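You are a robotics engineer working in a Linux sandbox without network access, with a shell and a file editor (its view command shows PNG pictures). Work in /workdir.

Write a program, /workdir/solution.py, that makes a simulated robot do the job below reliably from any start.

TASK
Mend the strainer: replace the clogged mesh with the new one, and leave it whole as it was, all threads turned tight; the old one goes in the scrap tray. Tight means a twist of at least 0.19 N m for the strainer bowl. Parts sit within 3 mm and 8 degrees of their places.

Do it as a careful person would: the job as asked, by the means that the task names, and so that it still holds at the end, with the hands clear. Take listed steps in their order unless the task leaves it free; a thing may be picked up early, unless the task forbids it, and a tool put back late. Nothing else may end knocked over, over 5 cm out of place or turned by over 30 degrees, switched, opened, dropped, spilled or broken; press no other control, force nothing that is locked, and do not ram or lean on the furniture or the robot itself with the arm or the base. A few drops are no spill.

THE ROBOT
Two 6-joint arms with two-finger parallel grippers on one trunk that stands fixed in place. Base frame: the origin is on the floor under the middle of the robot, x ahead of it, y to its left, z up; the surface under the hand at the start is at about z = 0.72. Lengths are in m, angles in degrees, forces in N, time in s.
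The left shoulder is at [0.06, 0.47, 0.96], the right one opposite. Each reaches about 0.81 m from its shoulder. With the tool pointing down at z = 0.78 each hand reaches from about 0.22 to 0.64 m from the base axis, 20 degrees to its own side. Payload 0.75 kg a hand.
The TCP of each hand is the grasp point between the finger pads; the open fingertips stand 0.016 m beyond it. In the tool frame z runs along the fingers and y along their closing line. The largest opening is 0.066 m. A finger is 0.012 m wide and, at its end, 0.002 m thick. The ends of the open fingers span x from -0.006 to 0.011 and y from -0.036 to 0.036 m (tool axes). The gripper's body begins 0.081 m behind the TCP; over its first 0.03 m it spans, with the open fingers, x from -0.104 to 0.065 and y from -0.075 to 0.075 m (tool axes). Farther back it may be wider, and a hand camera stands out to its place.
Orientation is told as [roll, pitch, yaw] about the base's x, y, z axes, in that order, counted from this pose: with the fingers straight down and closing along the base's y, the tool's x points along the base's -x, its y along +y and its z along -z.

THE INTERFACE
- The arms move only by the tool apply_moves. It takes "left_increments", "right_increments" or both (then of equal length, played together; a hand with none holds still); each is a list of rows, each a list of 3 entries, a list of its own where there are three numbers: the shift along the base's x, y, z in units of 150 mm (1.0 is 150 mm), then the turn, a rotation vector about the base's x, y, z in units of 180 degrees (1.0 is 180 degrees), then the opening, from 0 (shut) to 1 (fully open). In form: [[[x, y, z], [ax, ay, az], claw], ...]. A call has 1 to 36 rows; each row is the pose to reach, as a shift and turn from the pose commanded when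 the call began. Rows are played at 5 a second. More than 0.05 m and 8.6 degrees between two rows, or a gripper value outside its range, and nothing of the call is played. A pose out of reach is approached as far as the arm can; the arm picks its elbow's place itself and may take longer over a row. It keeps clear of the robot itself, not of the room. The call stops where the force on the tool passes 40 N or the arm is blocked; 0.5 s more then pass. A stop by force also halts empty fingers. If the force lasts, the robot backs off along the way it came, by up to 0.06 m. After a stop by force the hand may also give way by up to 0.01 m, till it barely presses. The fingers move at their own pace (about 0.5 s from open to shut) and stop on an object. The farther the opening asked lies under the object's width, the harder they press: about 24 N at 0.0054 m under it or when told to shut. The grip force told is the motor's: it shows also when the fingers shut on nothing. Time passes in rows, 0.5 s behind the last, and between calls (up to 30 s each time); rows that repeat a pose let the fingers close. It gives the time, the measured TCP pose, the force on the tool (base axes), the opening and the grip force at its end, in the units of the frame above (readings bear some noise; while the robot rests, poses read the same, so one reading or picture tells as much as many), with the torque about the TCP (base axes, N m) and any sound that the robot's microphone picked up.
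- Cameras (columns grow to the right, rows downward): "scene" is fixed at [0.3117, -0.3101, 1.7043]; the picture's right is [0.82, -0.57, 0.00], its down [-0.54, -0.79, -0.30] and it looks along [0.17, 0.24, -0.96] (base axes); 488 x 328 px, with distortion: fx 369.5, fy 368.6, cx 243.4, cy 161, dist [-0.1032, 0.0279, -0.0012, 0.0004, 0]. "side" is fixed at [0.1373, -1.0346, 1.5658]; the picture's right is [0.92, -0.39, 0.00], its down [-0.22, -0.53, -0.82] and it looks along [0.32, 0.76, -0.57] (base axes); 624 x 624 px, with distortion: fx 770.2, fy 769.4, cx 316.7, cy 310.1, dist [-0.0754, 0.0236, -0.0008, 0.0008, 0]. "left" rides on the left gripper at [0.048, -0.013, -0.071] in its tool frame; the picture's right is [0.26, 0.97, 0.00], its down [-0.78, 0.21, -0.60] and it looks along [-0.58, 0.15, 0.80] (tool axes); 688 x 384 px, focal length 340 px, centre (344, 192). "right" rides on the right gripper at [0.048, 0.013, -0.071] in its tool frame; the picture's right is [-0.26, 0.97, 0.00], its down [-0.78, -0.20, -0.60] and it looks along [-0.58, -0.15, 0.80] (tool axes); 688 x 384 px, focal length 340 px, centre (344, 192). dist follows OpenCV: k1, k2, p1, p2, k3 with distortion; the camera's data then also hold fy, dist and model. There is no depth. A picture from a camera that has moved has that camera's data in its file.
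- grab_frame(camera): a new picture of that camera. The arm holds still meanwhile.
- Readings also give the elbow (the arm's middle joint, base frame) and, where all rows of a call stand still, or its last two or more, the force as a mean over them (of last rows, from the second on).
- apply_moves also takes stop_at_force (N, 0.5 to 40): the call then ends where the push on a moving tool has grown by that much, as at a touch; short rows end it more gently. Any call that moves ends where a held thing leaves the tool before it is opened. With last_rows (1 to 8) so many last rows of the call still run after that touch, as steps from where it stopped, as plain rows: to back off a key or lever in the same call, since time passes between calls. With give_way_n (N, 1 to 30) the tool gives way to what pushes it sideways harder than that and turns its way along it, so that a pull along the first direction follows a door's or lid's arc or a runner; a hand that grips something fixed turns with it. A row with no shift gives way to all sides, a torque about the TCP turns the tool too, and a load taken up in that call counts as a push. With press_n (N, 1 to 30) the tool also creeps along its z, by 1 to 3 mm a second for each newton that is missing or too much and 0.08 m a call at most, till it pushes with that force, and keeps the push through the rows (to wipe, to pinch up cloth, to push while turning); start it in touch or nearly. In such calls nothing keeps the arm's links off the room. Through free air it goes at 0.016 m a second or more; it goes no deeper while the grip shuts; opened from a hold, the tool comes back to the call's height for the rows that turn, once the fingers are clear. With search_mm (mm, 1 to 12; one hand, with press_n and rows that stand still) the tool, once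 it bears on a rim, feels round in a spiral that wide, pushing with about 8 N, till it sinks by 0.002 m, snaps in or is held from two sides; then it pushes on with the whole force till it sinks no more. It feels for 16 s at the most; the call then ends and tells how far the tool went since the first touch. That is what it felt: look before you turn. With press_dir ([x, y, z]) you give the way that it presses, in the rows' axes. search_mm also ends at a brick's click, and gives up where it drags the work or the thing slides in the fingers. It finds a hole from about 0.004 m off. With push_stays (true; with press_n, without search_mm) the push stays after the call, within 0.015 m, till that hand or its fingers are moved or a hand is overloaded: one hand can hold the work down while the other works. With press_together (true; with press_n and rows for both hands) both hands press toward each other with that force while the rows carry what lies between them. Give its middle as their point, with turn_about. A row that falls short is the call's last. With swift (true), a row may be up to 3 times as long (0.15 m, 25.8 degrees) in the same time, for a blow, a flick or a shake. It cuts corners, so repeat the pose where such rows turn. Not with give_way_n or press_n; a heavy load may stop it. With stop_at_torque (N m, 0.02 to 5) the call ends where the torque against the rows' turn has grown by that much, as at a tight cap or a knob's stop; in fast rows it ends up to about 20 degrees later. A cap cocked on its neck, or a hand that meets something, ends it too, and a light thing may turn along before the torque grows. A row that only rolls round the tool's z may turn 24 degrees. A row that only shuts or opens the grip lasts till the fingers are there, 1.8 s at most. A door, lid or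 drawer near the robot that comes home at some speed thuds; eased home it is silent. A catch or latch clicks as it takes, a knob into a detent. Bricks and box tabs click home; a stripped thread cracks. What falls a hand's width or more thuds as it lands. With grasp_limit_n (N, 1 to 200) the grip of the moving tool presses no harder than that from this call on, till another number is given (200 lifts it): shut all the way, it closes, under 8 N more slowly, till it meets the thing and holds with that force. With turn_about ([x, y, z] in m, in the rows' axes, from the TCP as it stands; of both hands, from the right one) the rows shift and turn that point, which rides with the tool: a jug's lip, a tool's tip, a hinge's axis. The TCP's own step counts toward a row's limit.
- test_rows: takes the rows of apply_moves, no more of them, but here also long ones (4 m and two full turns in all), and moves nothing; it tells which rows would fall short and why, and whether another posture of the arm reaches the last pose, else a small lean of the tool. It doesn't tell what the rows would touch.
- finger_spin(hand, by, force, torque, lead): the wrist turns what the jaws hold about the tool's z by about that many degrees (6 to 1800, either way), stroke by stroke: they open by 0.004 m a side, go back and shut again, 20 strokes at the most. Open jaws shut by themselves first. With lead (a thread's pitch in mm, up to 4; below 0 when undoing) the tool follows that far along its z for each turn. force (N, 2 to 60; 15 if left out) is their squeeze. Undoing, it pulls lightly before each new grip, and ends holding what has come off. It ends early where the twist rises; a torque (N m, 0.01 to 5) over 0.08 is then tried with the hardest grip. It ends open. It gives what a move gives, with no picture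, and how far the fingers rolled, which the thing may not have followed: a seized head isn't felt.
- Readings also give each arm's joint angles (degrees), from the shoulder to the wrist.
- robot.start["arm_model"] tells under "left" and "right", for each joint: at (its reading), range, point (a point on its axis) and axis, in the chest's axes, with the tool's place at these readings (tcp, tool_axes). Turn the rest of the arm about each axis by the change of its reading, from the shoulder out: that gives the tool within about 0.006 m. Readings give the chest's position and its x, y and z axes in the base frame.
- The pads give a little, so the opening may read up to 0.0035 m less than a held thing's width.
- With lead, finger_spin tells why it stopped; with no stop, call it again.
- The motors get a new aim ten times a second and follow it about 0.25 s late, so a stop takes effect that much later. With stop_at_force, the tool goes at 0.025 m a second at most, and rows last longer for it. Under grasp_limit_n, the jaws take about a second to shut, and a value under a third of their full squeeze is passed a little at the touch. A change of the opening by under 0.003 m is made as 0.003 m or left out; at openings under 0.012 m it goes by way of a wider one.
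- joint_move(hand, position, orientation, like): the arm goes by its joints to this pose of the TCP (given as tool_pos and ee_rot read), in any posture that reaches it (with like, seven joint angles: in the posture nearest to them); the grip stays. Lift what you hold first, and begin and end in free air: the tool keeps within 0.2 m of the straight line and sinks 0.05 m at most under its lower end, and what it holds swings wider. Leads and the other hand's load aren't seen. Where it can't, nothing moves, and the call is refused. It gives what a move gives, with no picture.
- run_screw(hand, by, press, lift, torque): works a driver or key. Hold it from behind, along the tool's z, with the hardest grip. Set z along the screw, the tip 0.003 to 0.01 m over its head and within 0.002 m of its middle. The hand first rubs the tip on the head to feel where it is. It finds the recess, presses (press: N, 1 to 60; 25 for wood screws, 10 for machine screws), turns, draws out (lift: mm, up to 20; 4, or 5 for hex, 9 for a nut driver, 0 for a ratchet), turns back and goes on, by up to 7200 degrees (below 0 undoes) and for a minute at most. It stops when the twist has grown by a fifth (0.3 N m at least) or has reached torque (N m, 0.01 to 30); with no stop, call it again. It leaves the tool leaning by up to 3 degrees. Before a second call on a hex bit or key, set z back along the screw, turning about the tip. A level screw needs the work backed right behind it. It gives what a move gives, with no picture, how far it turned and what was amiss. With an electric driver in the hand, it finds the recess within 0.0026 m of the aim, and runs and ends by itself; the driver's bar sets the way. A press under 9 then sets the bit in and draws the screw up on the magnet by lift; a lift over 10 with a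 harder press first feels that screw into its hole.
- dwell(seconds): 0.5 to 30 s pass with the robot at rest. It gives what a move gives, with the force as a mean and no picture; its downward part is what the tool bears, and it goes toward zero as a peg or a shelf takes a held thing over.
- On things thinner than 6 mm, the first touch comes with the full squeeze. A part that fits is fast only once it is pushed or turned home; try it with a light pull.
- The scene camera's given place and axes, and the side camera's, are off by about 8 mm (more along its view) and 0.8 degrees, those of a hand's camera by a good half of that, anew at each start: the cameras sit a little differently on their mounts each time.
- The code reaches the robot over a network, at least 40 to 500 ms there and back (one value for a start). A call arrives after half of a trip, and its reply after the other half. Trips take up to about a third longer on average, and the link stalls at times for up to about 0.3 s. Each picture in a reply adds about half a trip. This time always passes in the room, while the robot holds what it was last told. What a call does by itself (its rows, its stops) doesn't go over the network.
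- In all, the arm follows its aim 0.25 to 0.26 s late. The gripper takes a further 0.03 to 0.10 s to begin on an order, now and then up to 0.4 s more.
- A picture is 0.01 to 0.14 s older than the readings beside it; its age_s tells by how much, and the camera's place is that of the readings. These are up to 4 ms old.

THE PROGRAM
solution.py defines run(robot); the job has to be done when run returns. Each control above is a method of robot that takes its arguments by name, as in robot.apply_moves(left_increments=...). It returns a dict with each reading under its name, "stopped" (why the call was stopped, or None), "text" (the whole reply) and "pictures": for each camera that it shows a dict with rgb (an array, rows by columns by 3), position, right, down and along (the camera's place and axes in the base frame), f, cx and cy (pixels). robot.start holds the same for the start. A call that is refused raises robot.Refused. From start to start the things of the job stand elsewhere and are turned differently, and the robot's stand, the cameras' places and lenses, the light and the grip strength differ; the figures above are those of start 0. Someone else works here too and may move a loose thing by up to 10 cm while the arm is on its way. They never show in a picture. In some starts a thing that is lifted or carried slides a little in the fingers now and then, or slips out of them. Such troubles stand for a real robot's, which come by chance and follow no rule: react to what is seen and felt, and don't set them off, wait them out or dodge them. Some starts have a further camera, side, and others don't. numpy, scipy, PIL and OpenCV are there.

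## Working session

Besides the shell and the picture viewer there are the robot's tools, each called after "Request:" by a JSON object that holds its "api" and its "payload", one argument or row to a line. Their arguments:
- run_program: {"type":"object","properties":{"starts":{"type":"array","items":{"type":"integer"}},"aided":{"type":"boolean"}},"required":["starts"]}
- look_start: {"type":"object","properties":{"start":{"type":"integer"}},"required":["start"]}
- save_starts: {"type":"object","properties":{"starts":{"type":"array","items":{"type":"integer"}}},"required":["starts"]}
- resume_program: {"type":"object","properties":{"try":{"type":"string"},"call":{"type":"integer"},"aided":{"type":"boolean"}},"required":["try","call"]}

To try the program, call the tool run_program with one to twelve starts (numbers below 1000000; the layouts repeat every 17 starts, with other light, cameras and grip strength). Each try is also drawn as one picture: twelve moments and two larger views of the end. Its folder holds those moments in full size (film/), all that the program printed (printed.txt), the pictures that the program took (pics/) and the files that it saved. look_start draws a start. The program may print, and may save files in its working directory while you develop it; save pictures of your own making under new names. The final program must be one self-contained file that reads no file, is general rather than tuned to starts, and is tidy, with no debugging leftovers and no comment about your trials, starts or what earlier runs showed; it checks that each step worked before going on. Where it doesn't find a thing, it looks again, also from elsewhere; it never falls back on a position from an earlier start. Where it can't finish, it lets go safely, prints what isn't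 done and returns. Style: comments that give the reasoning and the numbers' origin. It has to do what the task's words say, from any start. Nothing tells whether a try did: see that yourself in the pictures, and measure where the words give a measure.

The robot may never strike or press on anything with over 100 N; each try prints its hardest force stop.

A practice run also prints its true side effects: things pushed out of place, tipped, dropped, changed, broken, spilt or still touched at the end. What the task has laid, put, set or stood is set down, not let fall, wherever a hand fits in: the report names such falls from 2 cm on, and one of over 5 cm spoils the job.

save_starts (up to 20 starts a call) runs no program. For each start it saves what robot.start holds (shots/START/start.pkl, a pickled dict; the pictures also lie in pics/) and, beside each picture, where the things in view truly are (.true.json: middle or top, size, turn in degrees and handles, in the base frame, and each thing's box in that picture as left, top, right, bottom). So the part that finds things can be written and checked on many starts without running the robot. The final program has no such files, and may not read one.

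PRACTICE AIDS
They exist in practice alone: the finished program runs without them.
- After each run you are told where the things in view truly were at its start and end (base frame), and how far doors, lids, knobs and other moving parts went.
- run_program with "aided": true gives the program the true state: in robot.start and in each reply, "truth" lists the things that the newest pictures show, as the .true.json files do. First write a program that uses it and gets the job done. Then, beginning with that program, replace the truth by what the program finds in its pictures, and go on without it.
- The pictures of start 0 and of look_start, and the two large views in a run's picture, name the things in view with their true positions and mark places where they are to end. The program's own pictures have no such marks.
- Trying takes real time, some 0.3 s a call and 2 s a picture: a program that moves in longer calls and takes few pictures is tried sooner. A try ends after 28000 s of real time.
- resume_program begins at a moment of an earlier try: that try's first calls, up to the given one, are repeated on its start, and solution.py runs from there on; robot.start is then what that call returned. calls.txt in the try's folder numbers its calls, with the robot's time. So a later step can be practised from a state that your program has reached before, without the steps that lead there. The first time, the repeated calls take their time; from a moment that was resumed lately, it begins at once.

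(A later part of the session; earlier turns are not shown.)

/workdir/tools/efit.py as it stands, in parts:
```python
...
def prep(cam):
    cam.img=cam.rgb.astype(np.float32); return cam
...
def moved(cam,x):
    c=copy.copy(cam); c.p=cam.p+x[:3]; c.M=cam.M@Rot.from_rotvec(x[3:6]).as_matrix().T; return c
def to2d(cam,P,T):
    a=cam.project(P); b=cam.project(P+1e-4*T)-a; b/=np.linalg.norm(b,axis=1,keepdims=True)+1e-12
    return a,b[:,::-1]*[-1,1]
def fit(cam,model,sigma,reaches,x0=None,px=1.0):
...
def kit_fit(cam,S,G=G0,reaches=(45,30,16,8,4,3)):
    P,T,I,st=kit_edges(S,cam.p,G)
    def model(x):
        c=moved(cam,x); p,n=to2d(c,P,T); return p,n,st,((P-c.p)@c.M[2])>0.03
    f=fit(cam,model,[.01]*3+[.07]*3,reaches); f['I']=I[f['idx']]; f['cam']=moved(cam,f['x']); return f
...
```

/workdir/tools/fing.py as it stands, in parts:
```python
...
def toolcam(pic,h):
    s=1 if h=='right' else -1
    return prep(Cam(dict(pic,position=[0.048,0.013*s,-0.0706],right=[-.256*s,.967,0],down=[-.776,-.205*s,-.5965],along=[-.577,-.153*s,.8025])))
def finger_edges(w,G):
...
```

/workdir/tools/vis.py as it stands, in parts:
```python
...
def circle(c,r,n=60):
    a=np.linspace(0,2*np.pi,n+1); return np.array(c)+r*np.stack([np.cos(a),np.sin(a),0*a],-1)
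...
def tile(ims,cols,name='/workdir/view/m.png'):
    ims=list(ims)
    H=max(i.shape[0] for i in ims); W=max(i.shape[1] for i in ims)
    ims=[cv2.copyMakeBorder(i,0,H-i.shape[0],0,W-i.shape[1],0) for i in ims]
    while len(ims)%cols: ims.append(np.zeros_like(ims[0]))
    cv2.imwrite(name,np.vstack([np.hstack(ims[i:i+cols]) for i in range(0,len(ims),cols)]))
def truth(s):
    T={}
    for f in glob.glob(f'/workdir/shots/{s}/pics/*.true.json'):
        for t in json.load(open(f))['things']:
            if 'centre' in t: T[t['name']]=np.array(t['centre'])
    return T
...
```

Request:
{"api": "run_program", "payload": {
  "starts": [1,2,5],
  "aided": true
}}

```text
start 1: the program ran to its end; ended at 276 s after 192 calls; force stops 0; side effects: none; picture: runs/005_start1/film.png
truly, at the start (base frame, m): new mesh middle [0.405, 0.122, 0.765], turned -11.0 degrees; mesh plug middle [0.413, -0.03, 0.852], turned -90.0 degrees; strainer bowl middle [0.413, -0.03, 0.831], turned -90.0 degrees; clogged mesh middle [0.413, -0.03, 0.815], turned -90.0 degrees; scrap tray top [0.483, -0.28, 0.736], turned -90.0 degrees; strainer stand middle [0.413, -0.03, 0.765], turned -90.0 degrees; strainer kit board middle [0.453, -0.03, 0.732], turned -90.0 degrees; scrap tray middle [0.483, -0.28, 0.744], turned -90.0 degrees
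truly, at the end (base frame, m): new mesh middle [0.405, 0.122, 0.765], turned -11.0 degrees; mesh plug middle [0.413, -0.03, 0.852], turned -90.0 degrees; strainer bowl middle [0.413, -0.03, 0.831], turned -90.0 degrees; clogged mesh middle [0.413, -0.03, 0.815], turned -90.0 degrees; scrap tray top [0.483, -0.28, 0.736], turned -90.0 degrees; strainer stand middle [0.413, -0.03, 0.765], turned -90.0 degrees; strainer kit board middle [0.453, -0.03, 0.732], turned -90.0 degrees; scrap tray middle [0.483, -0.28, 0.744], turned -90.0 degrees
 -0.2] [-1.4, 0.5, -4.4] 230.5 None
go left [0.353 0.135 0.95 ] err [-4.2  1.7  3.8] rot [0.1 1.8 0. ] [-5.0, 6.4, -1.6] 233.3 None
go left [0.353 0.135 0.882] err [-1.3  1.5  8.2] rot [-0.3  1.5  0.1] [0.7, -1.9, 4.8] 235.0 None
go left [0.353 0.135 0.95 ] err [ -3.2   3.3 -11.9] rot [1.6 3.3 0.1] [0.3, 1.5, -3.0] 236.9 None
go left [0.358 0.189 0.95 ] err [-3.3  0.5 -4.1] rot [ 0.9  2.9 -0.6] [7.4, -7.2, 0.5] 238.5 None
go left [0.358 0.189 0.904] err [-1.3  0.5  8.7] rot [-0.3  1.5 -0.3] [1.4, -1.4, 4.2] 240.0 None
go left [0.358 0.189 0.95 ] err [-2.7  1.7 -7.9] rot [ 1.3  3.4 -0.2] [-0.6, 0.3, -3.8] 241.7 None
go left [0.306 0.21  0.95 ] err [-0.2  0.7 -1.1] rot [-0.1  1.7 -0.4] [5.5, -6.3, 0.9] 244.6 None
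go left [0.306 0.21  0.965] err [-3.3  3.7 -5.9] rot [ 0.4  2.1 -0.5] [0.3, 0.0, -3.8] 246.1 None
go left [0.306 0.21  0.95 ] err [-0.9  1.4  6.8] rot [-0.7  1.1 -0.4] [2.8, -2.6, 2.8] 247.7 None
go left [0.423 0.118 0.95 ] err [-3.4  2.3  4.1] rot [-0.7  0.9 -0.4] [-9.2, 6.8, -3.1] 250.0 None
go left [0.423 0.118 0.876] err [-0.5  1.   9.2] rot [-1.   0.5 -0.2] [1.4, -3.0, 3.0] 251.7 None
go left [0.423 0.118 0.95 ] err [ -3.5   4.1 -16.1] rot [ 0.9  2.5 -0.4] [-1.4, 1.3, -4.6] 253.5 None
go left [0.306 0.121 0.95 ] err [ 1.   2.7 -6.1] rot [ 0.4  1.  -0.3] [6.8, -8.2, 0.1] 255.6 None
go left [0.306 0.121 0.946] err [-0.1  2.3 -4.3] rot [ 0.3  0.9 -0.3] [6.0, -6.7, 1.0] 257.0 None
go left [0.306 0.121 0.98 ] err [ -1.1   3.9 -11.4] rot [ 0.8  1.3 -0.3] [-0.6, 0.8, -6.3] 258.8 None
go left [0.308 0.121 0.98 ] err [-2.1  2.7 -8.5] rot [ 0.6  1.2 -0.3] [-1.7, 0.8, -3.7] 260.2 None
go left [0.31  0.121 0.98 ] err [-2.7  1.9 -6.2] rot [ 0.3  1.  -0.2] [-1.3, 2.4, -4.6] 261.9 None
go left [0.308 0.121 0.98 ] err [-0.5  1.8 -5.4] rot [ 0.3  1.  -0.2] [1.8, 0.0, -2.4] 263.6 None
go left [0.306 0.121 0.98 ] err [ 1.2  1.5 -5.1] rot [ 0.2  0.9 -0.2] [2.3, -2.6, -0.4] 265.3 None
go left [0.306 0.123 0.98 ] err [ 0.8  0.1 -5.4] rot [ 0.3  1.  -0.3] [6.7, -8.1, 1.4] 266.9 None
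go left [0.306 0.121 0.98 ] err [ 0.5  2.2 -5.5] rot [ 0.3  1.  -0.3] [4.5, -6.2, 1.0] 268.8 None
go left [0.306 0.121 0.982] err [-0.2  2.3 -7.1] rot [ 0.4  1.  -0.2] [0.9, -0.4, -3.3] 270.5 None
go left [0.306 0.121 0.984] err [-0.5  2.5 -8.5] rot [ 0.5  1.1 -0.2] [-0.3, 1.7, -3.3] 272.1 None
go left [0.306 0.121 0.982] err [-0.4  2.2 -5.9] rot [ 0.3  1.  -0.3] [1.4, -2.2, -1.5] 273.9 None
go left [0.306 0.121 0.98 ] err [-0.1  1.8 -3.7] rot [ 0.2  1.  -0.3] [4.1, -5.8, 0.8] 275.5 None

start 2: the program ran to its end; ended at 263 s after 198 calls; force stops 0; side effects: none; picture: runs/005_start2/film.png
truly, at the start (base frame, m): new mesh middle [0.553, 0.086, 0.765], turned 95.0 degrees; mesh plug middle [0.463, -0.08, 0.852], turned -90.0 degrees; strainer bowl middle [0.463, -0.08, 0.831], turned -90.0 degrees; clogged mesh middle [0.463, -0.08, 0.815], turned -90.0 degrees; scrap tray top [0.533, -0.33, 0.736], turned -90.0 degrees; strainer stand middle [0.463, -0.08, 0.765], turned -90.0 degrees; scrap tray middle [0.533, -0.33, 0.744], turned -90.0 degrees; strainer kit board middle [0.503, -0.08, 0.732], turned -90.0 degrees
truly, at the end (base frame, m): new mesh middle [0.553, 0.086, 0.765], turned 95.0 degrees; mesh plug middle [0.463, -0.08, 0.852], turned -90.0 degrees; strainer bowl middle [0.463, -0.08, 0.831], turned -90.0 degrees; clogged mesh middle [0.463, -0.08, 0.815], turned -90.0 degrees; scrap tray top [0.533, -0.33, 0.736], turned -90.0 degrees; strainer stand middle [0.463, -0.08, 0.765], turned -90.0 degrees; strainer kit board middle [0.503, -0.08, 0.732], turned -90.0 degrees; scrap tray middle [0.533, -0.33, 0.744], turned -90.0 degrees
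-12.1] rot [ 0.9  1.1 -0.1] [7.2, -9.7, 1.2] 221.4 None
go left [0.453 0.147 0.954] err [ -0.9  -1.5 -11.8] rot [ 0.8  2.  -0.4] [7.1, -6.5, -0.2] 223.7 None
go left [0.453 0.147 0.95 ] err [-1.  -0.5 -9.9] rot [ 0.5  2.  -0.5] [7.3, -5.2, 0.7] 225.2 None
go left [0.392 0.104 0.95 ] err [-1.1  2.8  3.8] rot [-0.6  0.7  0. ] [-7.5, 7.9, -1.3] 226.9 None
go left [0.392 0.104 0.869] err [-0.3  2.   8.1] rot [-0.9  0.3 -0.1] [1.5, -1.1, 3.6] 228.7 None
go left [0.392 0.104 0.95 ] err [ -1.9   3.3 -17.1] rot [ 1.3  2.4 -0.2] [1.2, 0.6, -4.0] 230.6 None
go left [0.42  0.051 0.95 ] err [1.1 2.9 3.2] rot [-0.8  0.5 -0. ] [-9.4, 12.6, -3.1] 232.2 None
go left [0.42  0.051 0.93 ] err [1.4 1.2 6.4] rot [-1.   0.3 -0. ] [1.0, -1.7, 3.3] 233.6 None
go left [0.42  0.051 0.95 ] err [0.7 2.  2.5] rot [-0.8  0.6 -0. ] [-9.4, 11.9, -2.8] 235.1 None
go left [0.383 0.123 0.95 ] err [ -0.3  -0.  -10.8] rot [ 0.8  2.1 -0. ] [8.0, -8.8, 1.2] 236.8 None
go left [0.383 0.123 0.964] err [ -1.7   1.7 -15.3] rot [ 1.1  2.4 -0.1] [1.3, 0.3, -4.7] 238.2 None
go left [0.377 0.033 0.933] err [0.  2.1 2.2] rot [-0.   1.6  0.3] [-8.0, 10.5, -2.2] 240.7 None
go left [0.377 0.033 0.95 ] err [0.  1.9 1.7] rot [0.1 1.7 0.2] [-7.5, 10.7, -3.2] 242.2 None
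go left [0.392 0.047 0.95 ] err [-1.1 -0.4 -9.9] rot [ 0.4  1.3 -0.3] [5.3, -6.9, 1.2] 245.2 None
go left [0.392 0.047 0.92 ] err [-1.5  0.2 -4.6] rot [-0.   0.9 -0.2] [4.7, -6.7, 1.8] 246.6 None
go left [0.392 0.047 0.98 ] err [-0.9  0.  -9.2] rot [ 0.4  1.3 -0.3] [-2.8, 3.2, -2.8] 248.2 None
go left [0.394 0.047 0.98 ] err [-1.1  0.3 -6.4] rot [ 0.   1.1 -0.1] [-6.5, 7.5, -4.0] 249.6 None
go left [0.396 0.047 0.98 ] err [-0.9  0.1 -1.8] rot [-0.4  0.8  0.1] [-7.4, 9.3, -4.4] 251.1 None
go left [0.394 0.047 0.98 ] err [ 1.1  0.2 -1.9] rot [-0.4  0.8  0.1] [2.4, -2.1, 2.1] 252.6 None
go left [0.392 0.047 0.98 ] err [ 1.7  0.7 -5.5] rot [-0.   1.   0.1] [6.4, -8.6, 4.2] 254.1 None
go left [0.392 0.049 0.98 ] err [ 0.6 -0.2 -9.8] rot [0.4 1.4 0.1] [7.7, -10.2, 2.8] 255.6 None
go left [0.392 0.047 0.98 ] err [ 1.   1.3 -8.3] rot [0.2 1.2 0.1] [-0.2, 1.4, -1.1] 257.1 None
go left [0.392 0.047 0.982] err [ 0.9  1.3 -8.7] rot [0.2 1.2 0. ] [-4.7, 5.6, -4.2] 258.6 None
go left [0.392 0.047 0.984] err [ 0.6  1.6 -9.4] rot [0.2 1.2 0. ] [-4.9, 6.3, -3.3] 260.1 None
go left [0.392 0.047 0.982] err [ 0.7  1.4 -7. ] rot [0.2 1.2 0. ] [-4.4, 5.6, -3.7] 261.6 None
go left [0.392 0.047 0.98 ] err [ 0.8  0.9 -4.9] rot [0.  1.1 0. ] [-0.6, 0.0, 0.0] 263.1 None

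start 5: the program ran to its end; ended at 310 s after 198 calls; force stops 0; side effects: none; picture: runs/005_start5/film.png
truly, at the start (base frame, m): new mesh middle [0.447, 0.204, 0.765], turned -56.0 degrees; mesh plug middle [0.463, -0.08, 0.852], turned -90.0 degrees; strainer bowl middle [0.463, -0.08, 0.831], turned -90.0 degrees; clogged mesh middle [0.463, -0.08, 0.815], turned -90.0 degrees; scrap tray top [0.533, -0.33, 0.736], turned -90.0 degrees; scrap tray middle [0.533, -0.33, 0.744], turned -90.0 degrees; strainer stand middle [0.463, -0.08, 0.765], turned -90.0 degrees; strainer kit board middle [0.503, -0.08, 0.732], turned -90.0 degrees; leaflet middle [0.816, -0.157, 0.853], turned -78.0 degrees
truly, at the end (base frame, m): new mesh middle [0.447, 0.204, 0.765], turned -56.0 degrees; mesh plug middle [0.463, -0.08, 0.852], turned -90.0 degrees; strainer bowl middle [0.463, -0.08, 0.831], turned -90.0 degrees; clogged mesh middle [0.463, -0.08, 0.815], turned -90.0 degrees; scrap tray top [0.533, -0.33, 0.736], turned -90.0 degrees; strainer stand middle [0.463, -0.08, 0.765], turned -90.0 degrees; strainer kit board middle [0.503, -0.08, 0.732], turned -90.0 degrees; scrap tray middle [0.533, -0.33, 0.744], turned -90.0 degrees
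 rot [ 0.6  1.1 -0. ] [6.8, -8.9, 1.1] 257.9 None
go left [0.453 0.147 0.954] err [ -1.5  -1.  -10.9] rot [ 0.5  2.  -0.4] [7.8, -7.3, -0.1] 260.7 None
go left [0.453 0.147 0.95 ] err [-1.3 -1.  -8.1] rot [ 0.3  1.8 -0.4] [6.7, -6.5, 1.7] 262.7 None
go left [0.392 0.104 0.95 ] err [-1.6  4.1  2.8] rot [-0.5  1.2  0.1] [-6.0, 7.8, -2.5] 264.6 None
go left [0.392 0.104 0.869] err [-0.5  1.7  8.1] rot [-0.8  0.9 -0.2] [0.2, -1.6, 2.6] 266.6 None
go left [0.392 0.104 0.95 ] err [ -2.1   3.6 -14.9] rot [ 1.1  2.7 -0.4] [0.3, 0.3, -5.3] 269.0 None
go left [0.42  0.051 0.95 ] err [0.4 2.  1.3] rot [-0.6  0.9 -0. ] [-9.8, 13.0, -2.3] 270.8 None
go left [0.42  0.051 0.93 ] err [0.3 1.4 1.4] rot [-0.5  1.1 -0. ] [5.4, -4.5, 3.5] 272.4 None
go left [0.42  0.051 0.95 ] err [-1.1  3.2 -3.4] rot [-0.2  1.3 -0.1] [-8.2, 9.8, -4.5] 274.4 None
go left [0.383 0.123 0.95 ] err [-1.6  1.7 -8.3] rot [0.8 2.4 0. ] [7.3, -8.2, 0.8] 276.4 None
go left [0.383 0.123 0.964] err [ -2.8   3.4 -13.5] rot [0.9 2.5 0. ] [0.7, -0.6, -3.6] 278.0 None
go left [0.377 0.033 0.933] err [-1.7  4.3  1.8] rot [0.1 2.  0.3] [-7.4, 11.3, -2.0] 281.1 None
go left [0.377 0.033 0.95 ] err [-1.3  3.8  0.5] rot [0.2 2.  0.2] [-6.1, 7.7, -2.7] 283.1 None
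go left [0.392 0.047 0.95 ] err [-2.9  0.1 -9.5] rot [ 0.2  1.6 -0.5] [6.4, -8.1, 2.4] 286.4 None
go left [0.392 0.047 0.92 ] err [-3.1  0.5 -7.5] rot [-0.   1.4 -0.4] [5.6, -8.4, 2.2] 288.0 None
go left [0.392 0.047 0.98 ] err [-1.5  0.3 -1.7] rot [-0.3  1.1 -0.2] [-7.2, 9.9, -4.3] 290.3 None
go left [0.394 0.047 0.98 ] err [-2.4 -0.5  2.4] rot [-0.7  0.8 -0.2] [-9.4, 11.1, -3.9] 291.9 None
go left [0.396 0.047 0.98 ] err [-2.7 -0.3  2.7] rot [-0.7  0.8  0. ] [-9.7, 11.0, -3.9] 293.9 None
go left [0.394 0.047 0.98 ] err [-0.5 -0.2  2.5] rot [-0.6  0.9  0. ] [3.8, -3.5, 4.2] 295.9 None
go left [0.392 0.047 0.98 ] err [ 0.6  1.1 -3.2] rot [-0.1  1.3  0. ] [6.6, -7.0, 2.6] 297.9 None
go left [0.392 0.049 0.98 ] err [ -0.7   0.5 -10.2] rot [0.5 1.7 0. ] [9.7, -11.4, 3.2] 299.9 None
go left [0.392 0.047 0.98 ] err [-0.2  1.8 -6.6] rot [0.1 1.4 0.1] [-4.5, 5.6, -3.0] 301.9 None
go left [0.392 0.047 0.982] err [-0.2  1.4 -6. ] rot [0.1 1.3 0. ] [-1.7, 2.0, -2.1] 303.9 None
go left [0.392 0.047 0.984] err [-0.8  1.7 -6.7] rot [0.1 1.4 0. ] [-5.0, 7.3, -3.9] 305.9 None
go left [0.392 0.047 0.982] err [-0.1  1.2 -3.8] rot [-0.1  1.3  0. ] [5.8, -8.2, 4.0] 307.9 None
go left [0.392 0.047 0.98 ] err [-0.1  0.8 -4.6] rot [-0.1  1.3  0. ] [5.6, -8.1, 3.5] 309.9 None
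```

```bash
cd /workdir; head -40 runs/005_start1/printed.txt; cat > tools/kin.py <<'E'
from fing import *
R0=np.diag([-1.,1,-1])
FG={'x1': -0.00141, 'z1': 0.0157, 'x2': 0.00831, 'z2': 0.0157, 'y3': 0.00235, 'ax': -0.354, 'bx': 0.2077, 'by': 0.4125, 'ay': 0.0957,'y1':0,'y2':0}
def pose(r,h):
    return np.array(r[h+'_tool_pos']), Rot.from_euler('xyz',r[h+'_ee_rot'],degrees=True).as_matrix()@R0
def mount(pic,h,w=.066):
    cam=toolcam(pic,h); P,T,I=finger_edges(w,FG)
    def model(x):
        c=moved(cam,x); p,n=to2d(c,P,T); return p,-n,np.tile([-1.2,-1.1,-.95],(len(p),1)),np.ones(len(p),bool)
    f=fit(cam,model,[.005]*3+[.005]*3,(60,45,30,16,8,4,3)); return moved(cam,f['x']),f
def fk(m,q):
    p=np.array(m['tcp']); R=np.array(m['tool_axes']).T; ax=[];pt=[]
    A=np.eye(3); t=np.zeros(3)
    for j in range(7):
        a=A@np.array(m['axis'][j]); c=A@np.array(m['point'][j])+t; ax.append(a); pt.append(c+[0,0,.96])
        Q=Rot.from_rotvec(a*np.radians(q[j]-m['at'][j])).as_matrix(); A=Q@A; t=Q@(t-c)+c
    return A@p+t+[0,0,.96],A@R,np.array(ax),np.array(pt)
E
cat > /tmp/a.py <<'E'
import sys; sys.path.insert(0,'/workdir/tools')
from kin import *
out=[]
for s in (1,2,5):
    st,L=pickle.load(open(f'/workdir/runs/005_start{s}/log.pkl','rb')); S=truth(s)['strainer stand']*[1,1,0]
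    for h in ('right','left'):
        mt,_=mount(st['pictures'][h],h); print(s,h,mt.p*1000)
        for hh,r,pic in L:
            if hh!=h: continue
            p,R=pose(r,h); c0=Cam(pic)
            nom=toolcam(pic,h); Rr=c0.M.T@nom.M; pr=c0.p-Rr@nom.p
            cam=prep(Cam(pic)); cam.p=pr+Rr@mt.p; cam.M=mt.M@Rr.T
            f=kit_fit(cam,S); c=f['cam']; Rt=c.M.T@mt.M; pt=c.p-Rt@mt.p
            pf,Rf,ax,pts=fk(st['arm_model'][h],r[h+'_joint angles'])
            out.append(dict(s=s,h=h,p=pr,R=Rr,pt=pt,Rt=Rt,cov=f['cov'],ax=ax,pts=pts,q=r[h+'_joint angles'],F=r[h+'_contact_force'],cp=c.p))
            if s==1: print('  ',np.round(p,3),'pic-read',(pr-p)*1000,'fk',(pf-p)*1000,'dp',(pt-pr)*1000,'dR',Rot.from_matrix(Rt@Rr.T).as_rotvec(degrees=True),'tool',Rot.from_matrix(Rr.T@Rt).as_rotvec(degrees=True),np.sqrt(np.diag(f['cov']))[:3].max().round(4),(f['w']>.3).sum())
pickle.dump(out,open('/tmp/cal.pkl','wb'))
E
python3 /tmp/a.py
```

```text
go left [0.3  0.35 1.05] err [-0.9  1.1  4.1] rot [-0.3  0.4  0.1] [6.6, -3.3, 4.0] 3.4 None
go right [ 0.311 -0.169  0.95 ] err [-0.2 -1.7  7.7] rot [ 0.6 -0.5 -0.2] [0.9, 1.4, 3.0] 5.7 None
go right [ 0.365 -0.267  0.95 ] err [-2.3  0.5 -5.5] rot [-0.   1.3 -0. ] [5.5, 4.0, -1.0] 7.7 None
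go right [ 0.365 -0.267  0.88 ] err [-1.6  0.3  7.6] rot [ 0.9 -0.  -0. ] [0.4, 0.3, 3.9] 9.4 None
  dw right [ 0.365 -0.267  0.88 ] err [-2.   0.1  6.8] rot [ 0.9  0.1 -0. ] [-1.0, 0.2, 3.0] 10.5 None
  dw right [ 0.365 -0.267  0.88 ] err [-2.   0.   6.4] rot [ 0.9  0.1 -0. ] [-0.2, -0.3, 3.2] 11.7 None
  dw right [ 0.365 -0.267  0.88 ] err [-2.2  0.   6.2] rot [ 0.9  0.1 -0. ] [-1.0, -0.5, 2.5] 12.8 None
go right [ 0.365 -0.267  0.95 ] err [-4.3 -1.7 -9.1] rot [-0.4  2.  -0. ] [-0.1, 0.1, -5.2] 14.7 None
go right [ 0.409 -0.12   0.95 ] err [-1.4 -3.3  0.8] rot [ 0.3  1.3 -0.4] [-6.6, -8.3, -3.0] 17.6 None
go right [ 0.409 -0.12   0.937] err [-1.  -2.   4.7] rot [ 0.6  0.9 -0.3] [1.1, 0.8, 3.0] 19.1 None
  dw right [ 0.409 -0.12   0.937] err [-1.2 -2.   4.3] rot [ 0.6  0.9 -0.3] [0.7, 1.1, 3.4] 20.2 None
  dw right [ 0.409 -0.12   0.937] err [-1.5 -2.1  3.7] rot [ 0.5  0.9 -0.3] [0.4, -0.2, 3.0] 21.4 None
  dw right [ 0.409 -0.12   0.937] err [-1.7 -2.1  3.4] rot [ 0.6  1.  -0.3] [0.1, 0.2, 2.6] 22.5 None
go right [ 0.368 -0.099  0.97 ] err [ -1.4  -2.1 -18.5] rot [-1.4  1.6 -0. ] [3.6, 3.6, -1.8] 26.2 None
  dw right [ 0.368 -0.099  0.97 ] err [ -1.4  -1.9 -18. ] rot [-1.4  1.5 -0. ] [3.3, 4.4, -2.1] 27.4 None
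  dw right [ 0.368 -0.099  0.97 ] err [ -1.3  -1.7 -17.6] rot [-1.3  1.5 -0. ] [4.5, 4.2, -0.6] 28.6 None
  dw right [ 0.368 -0.099  0.97 ] err [ -1.2  -1.6 -17.2] rot [-1.3  1.4 -0. ] [4.8, 3.3, -0.7] 29.7 None
go right [ 0.43  -0.27   0.961] err [ 1.9 -1.1 -9.2] rot [-0.2  1.5  0.2] [9.0, 5.1, -0.2] 32.6 None
  dw right [ 0.43  -0.27   0.961] err [ 1.7 -1.2 -9.2] rot [-0.2  1.5  0.2] [7.7, 4.6, 0.3] 33.7 None
  dw right [ 0.43  -0.27   0.961] err [ 1.6 -1.3 -9.1] rot [-0.2  1.4  0.2] [7.3, 4.4, 0.2] 34.9 None
  dw right [ 0.43  -0.27   0.961] err [ 1.6 -1.5 -9. ] rot [-0.2  1.4  0.2] [6.0, 5.1, -1.0] 36.0 None
go right [ 0.315 -0.272  0.932] err [-0.9 -1.  -3.2] rot [-0.3  2.2 -0.4] [6.4, 4.0, -0.6] 39.7 None
go right [ 0.315 -0.272  0.95 ] err [-3.7 -2.5 -6.9] rot [-0.6  2.6 -0.3] [0.1, 0.9, -5.2] 41.4 None
go right [ 0.379 -0.258  0.95 ] err [-4.6 -3.4  2.3] rot [0.7 0.5 0.3] [-5.8, -2.8, -0.7] 44.1 None
go right [ 0.379 -0.258  0.866] err [ 0.5 -1.4  7.3] rot [ 0.9 -0.1 -0.1] [0.5, 1.1, 3.4] 45.9 None
go right [ 0.379 -0.258  0.95 ] err [ -4.   -2.7 -10.1] rot [-0.3  2.   0.2] [-0.8, 0.8, -4.9] 48.0 None
go right [ 0.302 -0.183  0.95 ] err [ 0.2 -1.9 -3.4] rot [-0.3  1.4  0. ] [4.6, 4.0, 0.2] 50.1 None
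go right [ 0.302 -0.183  0.979] err [-2.1 -3.7 -9.2] rot [-0.7  1.8  0.3] [0.5, 0.7, -4.9] 51.5 None
go right [ 0.411 -0.148  0.932] err [-2.7 -0.7  0.1] rot [ 0.3 -0.4  0.3] [-8.2, -6.5, -1.7] 54.6 None
go right [ 0.408 -0.194  0.97 ] err [  0.6   1.  -13.6] rot [-0.7  0.9 -0.4] [6.2, 5.7, -0.6] 56.5 None
go right [ 0.304 -0.241  0.981] err [-1.3 -1.6 -2.5] rot [-0.4  1.3  0.3] [5.3, 4.2, 1.4] 59.6 None
go right [ 0.383 -0.204  0.977] err [-3.  -0.8  1.9] rot [ 0.8  1.  -0. ] [-6.9, -4.8, -2.6] 62.1 None
go right [ 0.383 -0.204  0.95 ] err [-1.4  0.1  6.8] rot [ 0.9  0.7 -0.1] [1.4, 0.5, 4.1] 63.8 None
go right [ 0.406 -0.27   0.95 ] err [-1.5 -0.7 -7.6] rot [-0.3  2.5 -0.3] [6.7, 5.2, 0.4] 65.6 None
go right [ 0.406 -0.27   0.881] err [-0.4 -1.5  8.9] rot [ 0.7  0.7 -0.3] [1.2, 0.8, 3.5] 67.3 None
go right [ 0.406 -0.27   0.95 ] err [-3.8 -2.1 -9.1] rot [-0.5  3.1 -0. ] [0.5, -0.1, -4.7] 69.2 None
go right [ 0.352 -0.169  0.95 ] err [ 0.4 -3.7  4. ] rot [0.1 1.3 0. ] [-6.0, -6.7, -1.8] 71.2 None
go right [ 0.352 -0.169  0.863] err [ 2.2 -2.   5.9] rot [ 0.3  0.9 -0.3] [1.2, 1.3, 4.1] 73.1 None
go right [ 0.352 -0.169  0.95 ] err [ -2.   -3.6 -12.9] rot [-1.5  2.8 -0.1] [0.4, -0.4, -5.0] 75.2 None
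go right [ 0.417 -0.188  0.95 ] err [-2.   0.8 -9.9] rot [-0.3  1.8  0.5] [6.9, 5.9, -0.2] 78.0 None
1 right [ 51.45  13.64 -67.46]
   [ 0.36 -0.27  0.89] pic-read [-0.59 -0.33  0.08] fk [ 0.4  -0.1   0.04] dp [-0.04 -0.34 -0.27] dR [ 1.81  0.85 -0.97] tool [-2.    0.01  0.98] 0.001 98
   [ 0.41 -0.12  0.94] pic-read [-0.42 -0.1   0.05] fk [0.17 0.02 0.13] dp [-1.15 -0.61  3.29] dR [ 1.77  1.63 -0.45] tool [-2.02 -1.31  0.44] 0.0006 224
   [ 0.37 -0.1   0.95] pic-read [-0.97 -0.23  0.32] fk [ 0.21 -0.29 -0.05] dp [-1.78  0.95  2.16] dR [ 1.42  1.61 -0.47] tool [-1.6   1.45  0.4 ] 0.0005 213
   [ 0.43 -0.27  0.95] pic-read [-1.16 -0.31  0.29] fk [-0.05 -0.13  0.24] dp [-0.92 -1.92 -0.2 ] dR [ 2.29  0.71 -0.36] tool [-2.32  0.65  0.3 ] 0.0024 95
   [ 0.32 -0.27  0.93] pic-read [-0.65  0.14  0.18] fk [0.13 0.38 0.37] dp [-1.85  1.37  1.7 ] dR [ 1.85  1.14 -0.97] tool [-1.71 -1.39  0.9 ] 0.0006 283
   [ 0.38 -0.26  0.87] pic-read [-0.87 -0.43  0.17] fk [ 0.21 -0.3   0.03] dp [ 0.6  -0.55 -0.17] dR [ 1.81  0.86 -0.98] tool [-2.   -0.13  1.  ] 0.0008 86
   [ 0.3  -0.19  0.97] pic-read [-0.66 -0.4   0.37] fk [-0.21 -0.17 -0.44] dp [-1.72 -0.71  4.61] dR [ 1.39  1.63 -1.02] tool [-1.69 -0.04  1.67] 0.0012 264
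   [ 0.41 -0.15  0.93] pic-read [-0.88 -0.2  -0.04] fk [-0.13  0.3   0.07] dp [-1.17 -0.36  3.31] dR [ 1.83  1.58 -0.45] tool [-1.84  1.55  0.47] 0.0008 115
   [ 0.41 -0.19  0.96] pic-read [-0.72 -0.07 -0.04] fk [-0.39  0.21 -0.44] dp [-1.64 -1.57  2.47] dR [ 2.07  1.3  -0.32] tool [-2.09  1.27  0.28] 0.0016 120
   [ 0.3  -0.24  0.98] pic-read [-0.9  -0.47  0.11] fk [ 0.05 -0.23  0.16] dp [-0.69 -0.46  2.08] dR [ 1.58  1.14 -0.96] tool [-1.21 -0.27  1.79] 0.0006 246
   [ 0.38 -0.2   0.98] pic-read [-0.69 -0.2   0.52] fk [-0.4   0.07 -0.02] dp [-2.54 -0.46  1.06] dR [ 1.93  1.09 -0.43] tool [-1.98 -1.    0.41] 0.0009 219
   [ 0.41 -0.27  0.89] pic-read [-0.65  0.09 -0.  ] fk [-0.1  -0.22 -0.44] dp [-1.79 -1.04  1.64] dR [ 1.69  0.73 -1.23] tool [-1.08 -1.5   1.22] 0.0009 213
   [ 0.35 -0.17  0.87] pic-read [-0.61 -0.17  0.01] fk [ 0.04 -0.02  0.3 ] dp [-0.98 -0.96  2.88] dR [ 1.67  1.53 -1.09] tool [-1.67 -1.55  1.08] 0.0005 209
   [ 0.42 -0.19  0.9 ] pic-read [-0.83 -0.36  0.36] fk [-0.31  0.04 -0.11] dp [-0.27  8.2   6.11] dR [ 1.6   1.74 -1.2 ] tool [-1.52  0.34  2.15] 0.0073 105
   [ 0.32 -0.23  0.88] pic-read [-0.88 -0.16  0.13] fk [-0.08  0.05  0.08] dp [-1.05 -0.27  0.11] dR [ 1.6   1.03 -1.21] tool [-1.88  0.18  1.24] 0.0007 152
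   [ 0.34 -0.2   0.89] pic-read [-0.82 -0.12 -0.17] fk [-0.27  0.54 -0.32] dp [-1.11 -0.12  1.82] dR [ 1.62  1.44 -0.97] tool [-1.19  1.79  1.  ] 0.0007 124
   [ 0.38 -0.12  0.96] pic-read [-0.66 -0.23  0.31] fk [-0.46 -0.25 -0.21] dp [-1.4  -0.67  3.64] dR [ 1.74  1.77 -0.36] tool [-1.73 -1.8   0.3 ] 0.0006 262
   [ 0.38 -0.23  0.92] pic-read [-0.99 -0.28  0.15] fk [-0.24  0.27 -0.66] dp [-0.   -0.37  0.78] dR [ 1.79  1.19 -0.75] tool [-1.79  1.16  0.78] 0.0014 114
   [ 0.3  -0.08  0.95] pic-read [-0.74  0.06  0.33] fk [ 0.03  0.11 -0.34] dp [-0.65 -0.46  3.79] dR [ 1.27  1.64 -1.02] tool [-1.53 -0.23  1.73] 0.0007 214
   [ 0.34 -0.13  0.95] pic-read [-0.73 -0.23  0.23] fk [-0.55  0.14  0.06] dp [-1.84  0.04  3.4 ] dR [ 1.58  1.72 -0.57] tool [-2.27 -0.54  0.57] 0.0007 272
   [ 0.41 -0.21  0.92] pic-read [-1.   -0.45 -0.08] fk [-0.14 -0.29 -0.5 ] dp [-0.69 -0.95  1.78] dR [ 1.92  1.23 -0.6 ] tool [-1.68  1.53  0.64] 0.0012 106
   [ 0.34 -0.17  0.98] pic-read [-0.57  0.21  0.35] fk [-0.14  0.29 -0.08] dp [-1.83 -0.91  3.79] dR [ 1.77  1.77 -0.46] tool [-2.   -1.55  0.33] 0.0007 316
1 left [ 45.78  -8.76 -69.67]
   [0.4  0.12 0.99] pic-read [ 0.08 -0.2  -0.26] fk [-0.33 -0.07 -0.58] dp [ 1.49 -1.37  0.09] dR [ 1.89 -2.59 -1.68] tool [-2.34  2.23  1.61] 0.0007 298
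   [0.36 0.16 0.91] pic-read [ 0.12  0.16 -0.24] fk [0.27 0.21 0.06] dp [ 2.17  0.85 -0.63] dR [ 1.48 -2.55 -3.15] tool [-2.79 -0.82  3.19] 0.0007 168
   [0.31 0.21 0.93] pic-read [ 0.1  -0.1  -0.35] fk [ 0.04  0.16 -0.46] dp [2.45 0.85 0.75] dR [ 1.75 -2.32 -2.95] tool [-2.29  1.83  2.92] 0.0008 202
   [0.32 0.18 0.92] pic-read [-0.25  0.35 -0.29] fk [ 0.06  0.19 -0.32] dp [-4.21 -2.79  3.78] dR [ 1.86 -2.38 -3.13] tool [-0.71 -0.11  4.29] 0.0014 216
   [0.38 0.14 0.94] pic-read [-0.34  0.4  -0.15] fk [-0.08  0.06  0.08] dp [ 1.36 -0.98 -0.24] dR [ 1.8  -2.86 -2.54] tool [-1.44 -3.01  2.6 ] 0.0015 108
   [0.32 0.22 0.96] pic-read [ 0.12  0.12 -0.34] fk [-0.35  0.33 -0.49] dp [ 0.5   0.55 -2.65] dR [ 1.85 -3.15 -2.68] tool [-3.12 -1.94  2.66] 0.0012 129
   [0.34 0.06 0.93] pic-read [-0.33  0.13 -0.26] fk [ 0.3   0.11 -0.13] dp [ 1.35 -3.43 -0.17] dR [ 1.54 -3.   -2.28] tool [-1.47 -3.01  2.31] 0.0005 159
   [0.33 0.15 0.93] pic-read [-0.1   0.43 -0.28] fk [ 0.41 -0.09  0.34] dp [ 1.55 -1.21 -0.68] dR [ 1.64 -2.88 -2.81] tool [-1.66 -2.83  2.84] 0.0009 107
   [0.29 0.04 0.99] pic-read [ 0.19  0.29 -0.07] fk [-0.04 -0.23  0.4 ] dp [ 0.7  -4.56 -0.75] dR [ 1.22 -3.23 -1.59] tool [-3.27 -1.18  1.55] 0.0008 286
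   [0.4  0.12 0.92] pic-read [-0.12  0.35 -0.24] fk [ 0.02 -0.22  0.41] dp [-2.19 -3.38  2.52] dR [ 1.99 -2.47 -2.95] tool [-1.5  -0.24  4.06] 0.0011 141
   [0.37 0.06 0.97] pic-read [-0.22  0.25 -0.03] fk [-0.07  0.36 -0.24] dp [ 0.82 -3.29 -0.54] dR [ 1.62 -3.07 -1.7 ] tool [-2.77 -2.08  1.72] 0.0006 196
   [0.38 0.03 0.97] pic-read [-0.07  0.47 -0.06] fk [-0.37  0.04 -0.22] dp [ 0.18 -4.05 -0.05] dR [ 1.66 -3.09 -1.67] tool [-3.2  -0.43  2.16] 0.0007 193
   [0.3  0.21 0.94] pic-read [-0.01  0.25 -0.29] fk [0.6  0.08 0.18] dp [ 1.79 -0.66 -1.79] dR [ 1.72 -2.92 -2.84] tool [-3.11 -1.44  2.79] 0.0013 159
   [0.3  0.01 0.96] pic-read [-0.05  0.15 -0.06] fk [ 0.23  0.34 -0.48] dp [ 0.52 -4.14 -1.29] dR [ 1.1  -3.1  -1.66] tool [-2.74  1.86  1.61] 0.0008 202
   [0.32 0.   0.92] pic-read [-0.    0.2  -0.05] fk [-0.47 -0.01 -0.42] dp [-0.86 -4.87 -0.54] dR [ 1.26 -3.2  -2.36] tool [-2.77 -0.35  3.11] 0.0005 194
   [0.42 0.21 0.96] pic-read [-0.53  0.32 -0.02] fk [-0.28  0.02 -0.33] dp [ 3.03 -1.74  0.62] dR [ 2.49 -2.24 -2.22] tool [-1.76 -2.89  2.17] 0.0088 64
   [0.3  0.11 0.91] pic-read [-0.05  0.09 -0.35] fk [ 0.51 -0.05  0.19] dp [-0.11 -1.66  1.61] dR [ 1.38 -2.66 -2.97] tool [-2.43 -0.31  3.44] 0.001 200
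   [0.35 0.14 0.89] pic-read [-0.01  0.02 -0.06] fk [ 0.2   0.15 -0.2 ] dp [ 1.57 -0.21  0.06] dR [ 1.58 -2.37 -2.89] tool [-1.79  2.25  2.86] 0.0006 175
   [0.36 0.19 0.91] pic-read [ 0.02  0.21 -0.13] fk [-0.13  0.01 -0.35] dp [1.67 0.15 0.35] dR [ 1.83 -2.3  -2.89] tool [-2.06  2.15  2.85] 0.0007 213
   [0.3  0.21 0.96] pic-read [-0.    0.12  0.01] fk [-0.06 -0.07  0.35] dp [ 3.4   3.09 -0.68] dR [ 1.38 -2.72 -3.28] tool [-2.3  -0.76  3.76] 0.0011 185
   [0.42 0.12 0.89] pic-read [-0.    0.24  0.05] fk [-0.17 -0.28 -0.29] dp [ 0.26 -1.57 -0.62] dR [ 1.93 -2.72 -2.67] tool [-3.08 -0.54  2.91] 0.0006 169
   [0.31 0.12 0.94] pic-read [-0.05  0.44 -0.28] fk [ 0.25  0.1  -0.47] dp [ 1.89 -1.24 -0.72] dR [ 1.32 -3.01 -2.67] tool [-2.24 -2.44  2.63] 0.0007 172
   [0.31 0.12 0.97] pic-read [-0.14  0.27  0.01] fk [-0.1   0.09  0.03] dp [ 1.96 -1.5  -0.7 ] dR [ 1.42 -3.06 -2.41] tool [-2.36 -2.47  2.35] 0.0008 189
   [0.31 0.12 0.97] pic-read [-0.05  0.54  0.05] fk [-0.23  0.41 -0.23] dp [ 1.8  -1.43 -0.71] dR [ 1.41 -3.09 -2.38] tool [-2.35 -2.49  2.33] 0.0007 206
   [0.31 0.12 0.97] pic-read [-0.09  0.46 -0.2 ] fk [-0.45 -0.06 -0.52] dp [ 1.77 -1.52 -0.67] dR [ 1.42 -3.09 -2.36] tool [-2.35 -2.49  2.32] 0.0007 207
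   [0.31 0.12 0.97] pic-read [-0.15  0.4  -0.27] fk [-0.16  0.26 -0.08] dp [ 1.8  -1.47 -0.61] dR [ 1.41 -3.09 -2.35] tool [-2.34 -2.49  2.31] 0.0007 209
   [0.31 0.12 0.97] pic-read [-0.12  0.28 -0.32] fk [-0.03  0.03 -0.29] dp [ 1.74 -1.55 -0.56] dR [ 1.41 -3.08 -2.36] tool [-2.34 -2.48  2.32] 0.0007 202
   [0.31 0.12 0.97] pic-read [-0.15  0.06 -0.24] fk [-0.01  0.31  0.05] dp [ 1.88 -1.09 -0.56] dR [ 1.4  -3.09 -2.39] tool [-2.34 -2.49  2.35] 0.0008 205
   [0.31 0.12 0.97] pic-read [-0.23  0.32  0.09] fk [-0.11  0.07 -0.35] dp [ 1.95 -1.36 -0.9 ] dR [ 1.4  -3.08 -2.37] tool [-2.34 -2.49  2.32] 0.0008 194
   [0.3  0.12 0.98] pic-read [-0.06  0.45 -0.02] fk [0.03 0.09 0.31] dp [ 1.89 -1.58 -0.71] dR [ 1.41 -3.08 -2.38] tool [-2.35 -2.49  2.33] 0.0008 199
   [0.31 0.12 0.98] pic-read [-0.1   0.46 -0.08] fk [0.19 0.02 0.22] dp [ 1.78 -1.56 -0.8 ] dR [ 1.42 -3.1  -2.36] tool [-2.36 -2.5   2.32] 0.0008 198
   [0.31 0.12 0.98] pic-read [-0.37 -0.01 -0.09] fk [ 0.03  0.22 -0.5 ] dp [ 1.9  -1.23 -0.81] dR [ 1.41 -3.09 -2.35] tool [-2.35 -2.49  2.31] 0.0008 214
2 right [ 41.97  10.11 -58.91]
2 left [ 49.74 -12.52 -78.6 ]
5 right [ 53.48  18.53 -74.83]
5 left [ 45.69 -13.77 -68.45]
```

```bash
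cd /workdir; cat > solution.py <<'E'
import numpy as np, pickle, os, time, sys
sys.path.insert(0,'/workdir/tools')
from kin import *
def orient(head,lean,roll=0):
    return Rot.from_euler('z',head,degrees=True).as_matrix()@Rot.from_euler('y',-lean,degrees=True).as_matrix()@Rot.from_euler('z',roll,degrees=True).as_matrix()@R0
LOG=[]
def run(robot):
    st=robot.start
    cmd={h:pose(st,h) for h in('left','right')}
    def go(h,p,R,claw=1,step=0.025,hold=2,**kw):
        p0,Rc=cmd[h]
        d=np.array(p)-p0; w=Rot.from_matrix(R@Rc.T).as_rotvec(degrees=True)
        n=int(max(np.linalg.norm(d)/step,np.linalg.norm(w)/6,1))+1
        rows=[[list(d*k/n/0.15),list(w*k/n/180),claw] for k in range(1,n+1)]
        rows+=[rows[-1]]*hold
        r=robot.apply_moves(**{h+'_increments':rows},**kw)
        cmd[h]=(np.array(p),R); r.pop('pictures',0); LOG.append((h,cmd[h],r))
        return r
    rng=np.random.default_rng(2)
    for h,o,sg in (('right','left',-1),('left','right',1)):
        go(o,[0.3,-sg*0.35,1.05],R0)
        for rad,lean,z in((.45,0,.95),(.55,0,.95),(.66,35,.95)):
            head=-sg*40; c=np.array([.06+rad*np.cos(np.radians(head)),sg*.47+rad*np.sin(np.radians(head)),z]); R=orient(head,lean)
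            go(h,c,R)
            for k in range(16):
                a=[1,1,.3,.15][k%4]
                if a==1: p=c+rng.uniform(-1,1,3)*[.015,.015,.03]; Q=Rot.from_rotvec(rng.uniform(-4,4,3),degrees=True).as_matrix()@R
                else: p=cmd[h][0]+a*rng.uniform(-1,1,3)*[.015,.015,.03]; Q=Rot.from_rotvec(a*rng.uniform(-4,4,3),degrees=True).as_matrix()@cmd[h][1]
                go(h,p,Q)
    pickle.dump((st['arm_model'],LOG),open('log.pkl','wb'))
E
cat >> tools/kin.py <<'E'
ACT=[0,1,3,4,5,6]
def jac(m,q):
    p,R,ax,pt=fk(m,q); return p,R,np.c_[np.cross(ax,p-pt),ax][ACT].T
def ik(m,p,R,q):
    q=np.array(q,float)
    for i in range(30):
        a,B,J=jac(m,q); e=np.r_[p-a,Rot.from_matrix(R@B.T).as_rotvec()]
        d=np.linalg.solve(J.T@J+1e-6*np.eye(6),J.T@e); d*=min(1,.3/np.abs(d).max()); q[ACT]+=np.degrees(d)
        if np.abs(d).max()<1e-6: break
    return q
E
```

```text
(no output)
```

Request:
{"api": "run_program", "payload": {
  "starts": [1,3,8],
  "aided": true
}}

```text
start 1: the program ran to its end; ended at 162 s after 104 calls; force stops 0; side effects: none; picture: runs/006_start1/film.png
truly, at the start (base frame, m): new mesh middle [0.405, 0.122, 0.765], turned -11.0 degrees; mesh plug middle [0.413, -0.03, 0.852], turned -90.0 degrees; strainer bowl middle [0.413, -0.03, 0.831], turned -90.0 degrees; clogged mesh middle [0.413, -0.03, 0.815], turned -90.0 degrees; scrap tray top [0.483, -0.28, 0.736], turned -90.0 degrees; strainer stand middle [0.413, -0.03, 0.765], turned -90.0 degrees; strainer kit board middle [0.453, -0.03, 0.732], turned -90.0 degrees; scrap tray middle [0.483, -0.28, 0.744], turned -90.0 degrees
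truly, at the end (base frame, m): new mesh middle [0.405, 0.122, 0.765], turned -11.0 degrees; mesh plug middle [0.413, -0.03, 0.852], turned -90.0 degrees; strainer bowl middle [0.413, -0.03, 0.831], turned -90.0 degrees; clogged mesh middle [0.413, -0.03, 0.815], turned -90.0 degrees; scrap tray top [0.483, -0.28, 0.736], turned -90.0 degrees; strainer stand middle [0.413, -0.03, 0.765], turned -90.0 degrees; strainer kit board middle [0.453, -0.03, 0.732], turned -90.0 degrees; leaflet middle [0.764, -0.128, 0.853], turned -88.0 degrees; scrap tray middle [0.483, -0.28, 0.744], turned -90.0 degrees

start 3: the program ran to its end; ended at 173 s after 104 calls; force stops 0; side effects: none; picture: runs/006_start3/film.png
truly, at the start (base frame, m): new mesh middle [0.495, 0.131, 0.765], turned -26.0 degrees; mesh plug middle [0.413, -0.13, 0.852], turned -90.0 degrees; strainer bowl middle [0.413, -0.13, 0.831], turned -90.0 degrees; clogged mesh middle [0.413, -0.13, 0.815], turned -90.0 degrees; scrap tray top [0.483, -0.38, 0.736], turned -90.0 degrees; strainer stand middle [0.413, -0.13, 0.765], turned -90.0 degrees; scrap tray middle [0.483, -0.38, 0.744], turned -90.0 degrees; strainer kit board middle [0.453, -0.13, 0.732], turned -90.0 degrees
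truly, at the end (base frame, m): new mesh middle [0.495, 0.131, 0.765], turned -26.0 degrees; mesh plug middle [0.413, -0.13, 0.852], turned -90.0 degrees; strainer bowl middle [0.413, -0.13, 0.831], turned -90.0 degrees; clogged mesh middle [0.413, -0.13, 0.815], turned -90.0 degrees; scrap tray top [0.483, -0.38, 0.736], turned -90.0 degrees; strainer stand middle [0.413, -0.13, 0.765], turned -90.0 degrees; strainer kit board middle [0.453, -0.13, 0.732], turned -90.0 degrees; leaflet middle [0.765, -0.152, 0.853], turned -88.0 degrees; scrap tray middle [0.483, -0.38, 0.744], turned -90.0 degrees; air vent middle [0.61, 0.374, 0.762], turned -90.0 degrees; blue thermometer middle [0.548, 0.374, 0.743], turned -90.0 degrees; square parts block middle [0.579, 0.41, 0.733], turned -90.0 degrees

start 8: the program ran to its end; ended at 192 s after 104 calls; force stops 0; side effects: none; picture: runs/006_start8/film.png
truly, at the start (base frame, m): new mesh middle [0.431, 0.089, 0.765], turned 29.0 degrees; mesh plug middle [0.413, -0.03, 0.852], turned -90.0 degrees; strainer bowl middle [0.413, -0.03, 0.831], turned -90.0 degrees; clogged mesh middle [0.413, -0.03, 0.815], turned -90.0 degrees; scrap tray top [0.483, -0.28, 0.736], turned -90.0 degrees; strainer stand middle [0.413, -0.03, 0.765], turned -90.0 degrees; strainer kit board middle [0.453, -0.03, 0.732], turned -90.0 degrees; scrap tray middle [0.483, -0.28, 0.744], turned -90.0 degrees
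truly, at the end (base frame, m): new mesh middle [0.431, 0.089, 0.765], turned 29.0 degrees; mesh plug middle [0.413, -0.03, 0.852], turned -90.0 degrees; strainer bowl middle [0.413, -0.03, 0.831], turned -90.0 degrees; clogged mesh middle [0.413, -0.03, 0.815], turned -90.0 degrees; scrap tray top [0.483, -0.28, 0.736], turned -90.0 degrees; strainer stand middle [0.413, -0.03, 0.765], turned -90.0 degrees; strainer kit board middle [0.453, -0.03, 0.732], turned -90.0 degrees; leaflet middle [0.741, -0.104, 0.853], turned -84.0 degrees; scrap tray middle [0.483, -0.28, 0.744], turned -90.0 degrees
```

```bash
cd /workdir; cat > /tmp/a.py <<'E'
import sys,glob; sys.path.insert(0,'/workdir/tools')
from kin import *
from scipy.optimize import least_squares
fs=sorted(glob.glob('/workdir/runs/*/log.pkl'))[-3:]
im=np.full((6*220,6*300,3),255,np.uint8); row=0
for f in fs:
    M,L=pickle.load(open(f,'rb'))
    for h in ('right','left'):
        D=[(ik(M[h],*c,r[h+'_joint angles'])[ACT],ik(M[h],*pose(r,h),r[h+'_joint angles'])[ACT],np.array(r[h+'_joint angles'])[ACT]) for hh,c,r in L if hh==h]
        C,Q,Q2=map(np.array,zip(*D)); print(f,h,(Q-Q2).std(0))
        for j in range(6):
            dq=np.diff(Q[:,j]); e=(C-Q)[1:,j]
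            up=dq>.4; dn=dq<-.4
            print('   j',j,'up %.2f±%.2f dn %.2f±%.2f'%(e[up].mean(),e[up].std(),e[dn].mean(),e[dn].std()))
            x0,y0=j*300+150,row*220+110
            cv2.line(im,(x0-140,y0),(x0+140,y0),(0,0,0)); cv2.line(im,(x0,y0-100),(x0,y0+100),(0,0,0))
            for i,(a,b) in enumerate(zip(dq,e)): cv2.circle(im,(int(x0+np.clip(a*35,-140,140)),int(y0-np.clip(b*50,-105,105))),3,[(255,0,0),(0,160,0),(0,0,255)][min((i-(h=='left')+1)//17,2)],-1)
        row+=1
cv2.imwrite('/workdir/view/m.png',im)
E
python3 /tmp/a.py
```

```text
/workdir/runs/006_start1/log.pkl right [0.04 0.05 0.09 0.05 0.07 0.06]
   j 0 up 0.19±0.42 dn -0.23±0.54
   j 1 up 1.54±1.46 dn -1.22±0.59
   j 2 up -2.28±1.92 dn -3.15±2.86
   j 3 up -0.34±0.39 dn -0.61±0.45
   j 4 up 1.63±1.87 dn 1.42±1.46
   j 5 up 0.45±0.32 dn 0.23±0.24
/workdir/runs/006_start1/log.pkl left [0.03 0.05 0.09 0.05 0.07 0.05]
   j 0 up 0.63±0.13 dn 0.35±0.10
   j 1 up 0.99±0.27 dn -1.37±0.36
   j 2 up -0.19±0.62 dn -1.36±0.61
   j 3 up -1.29±0.42 dn -1.68±0.41
   j 4 up 0.15±0.43 dn -0.54±0.44
   j 5 up 1.20±0.67 dn 0.87±0.58
/workdir/runs/006_start3/log.pkl right [0.03 0.07 0.14 0.05 0.09 0.05]
   j 0 up 0.06±0.36 dn -0.44±0.55
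   j 1 up 1.10±1.09 dn -1.40±0.52
   j 2 up -2.00±1.70 dn -2.62±2.34
   j 3 up 0.16±0.40 dn -0.13±0.50
   j 4 up 1.61±1.60 dn 1.39±1.27
   j 5 up 0.10±0.42 dn -0.12±0.22
/workdir/runs/006_start3/log.pkl left [0.03 0.05 0.1  0.06 0.08 0.06]
   j 0 up 0.59±0.06 dn 0.33±0.07
   j 1 up 0.45±0.45 dn -1.85±0.29
   j 2 up 0.63±0.41 dn -0.01±0.61
   j 3 up -1.33±0.40 dn -1.66±0.53
   j 4 up -0.61±0.42 dn -1.04±0.35
   j 5 up 1.14±0.69 dn 0.78±0.61
/workdir/runs/006_start8/log.pkl right [0.03 0.09 0.16 0.05 0.1  0.06]
   j 0 up 0.35±0.22 dn 0.00±0.29
   j 1 up 1.81±0.87 dn -0.78±1.07
   j 2 up -2.65±2.17 dn -2.92±2.00
   j 3 up -0.68±0.20 dn -0.78±0.31
   j 4 up 1.37±1.25 dn 1.42±1.26
   j 5 up 0.53±0.25 dn 0.52±0.30
/workdir/runs/006_start8/log.pkl left [0.02 0.04 0.09 0.05 0.06 0.06]
   j 0 up 0.51±0.05 dn 0.19±0.06
   j 1 up 0.03±0.69 dn -1.88±0.71
   j 2 up 0.45±0.39 dn -0.36±0.52
   j 3 up -1.09±0.36 dn -1.46±0.41
   j 4 up -0.20±0.35 dn -0.56±0.35
   j 5 up 0.92±0.60 dn 0.57±0.50
```

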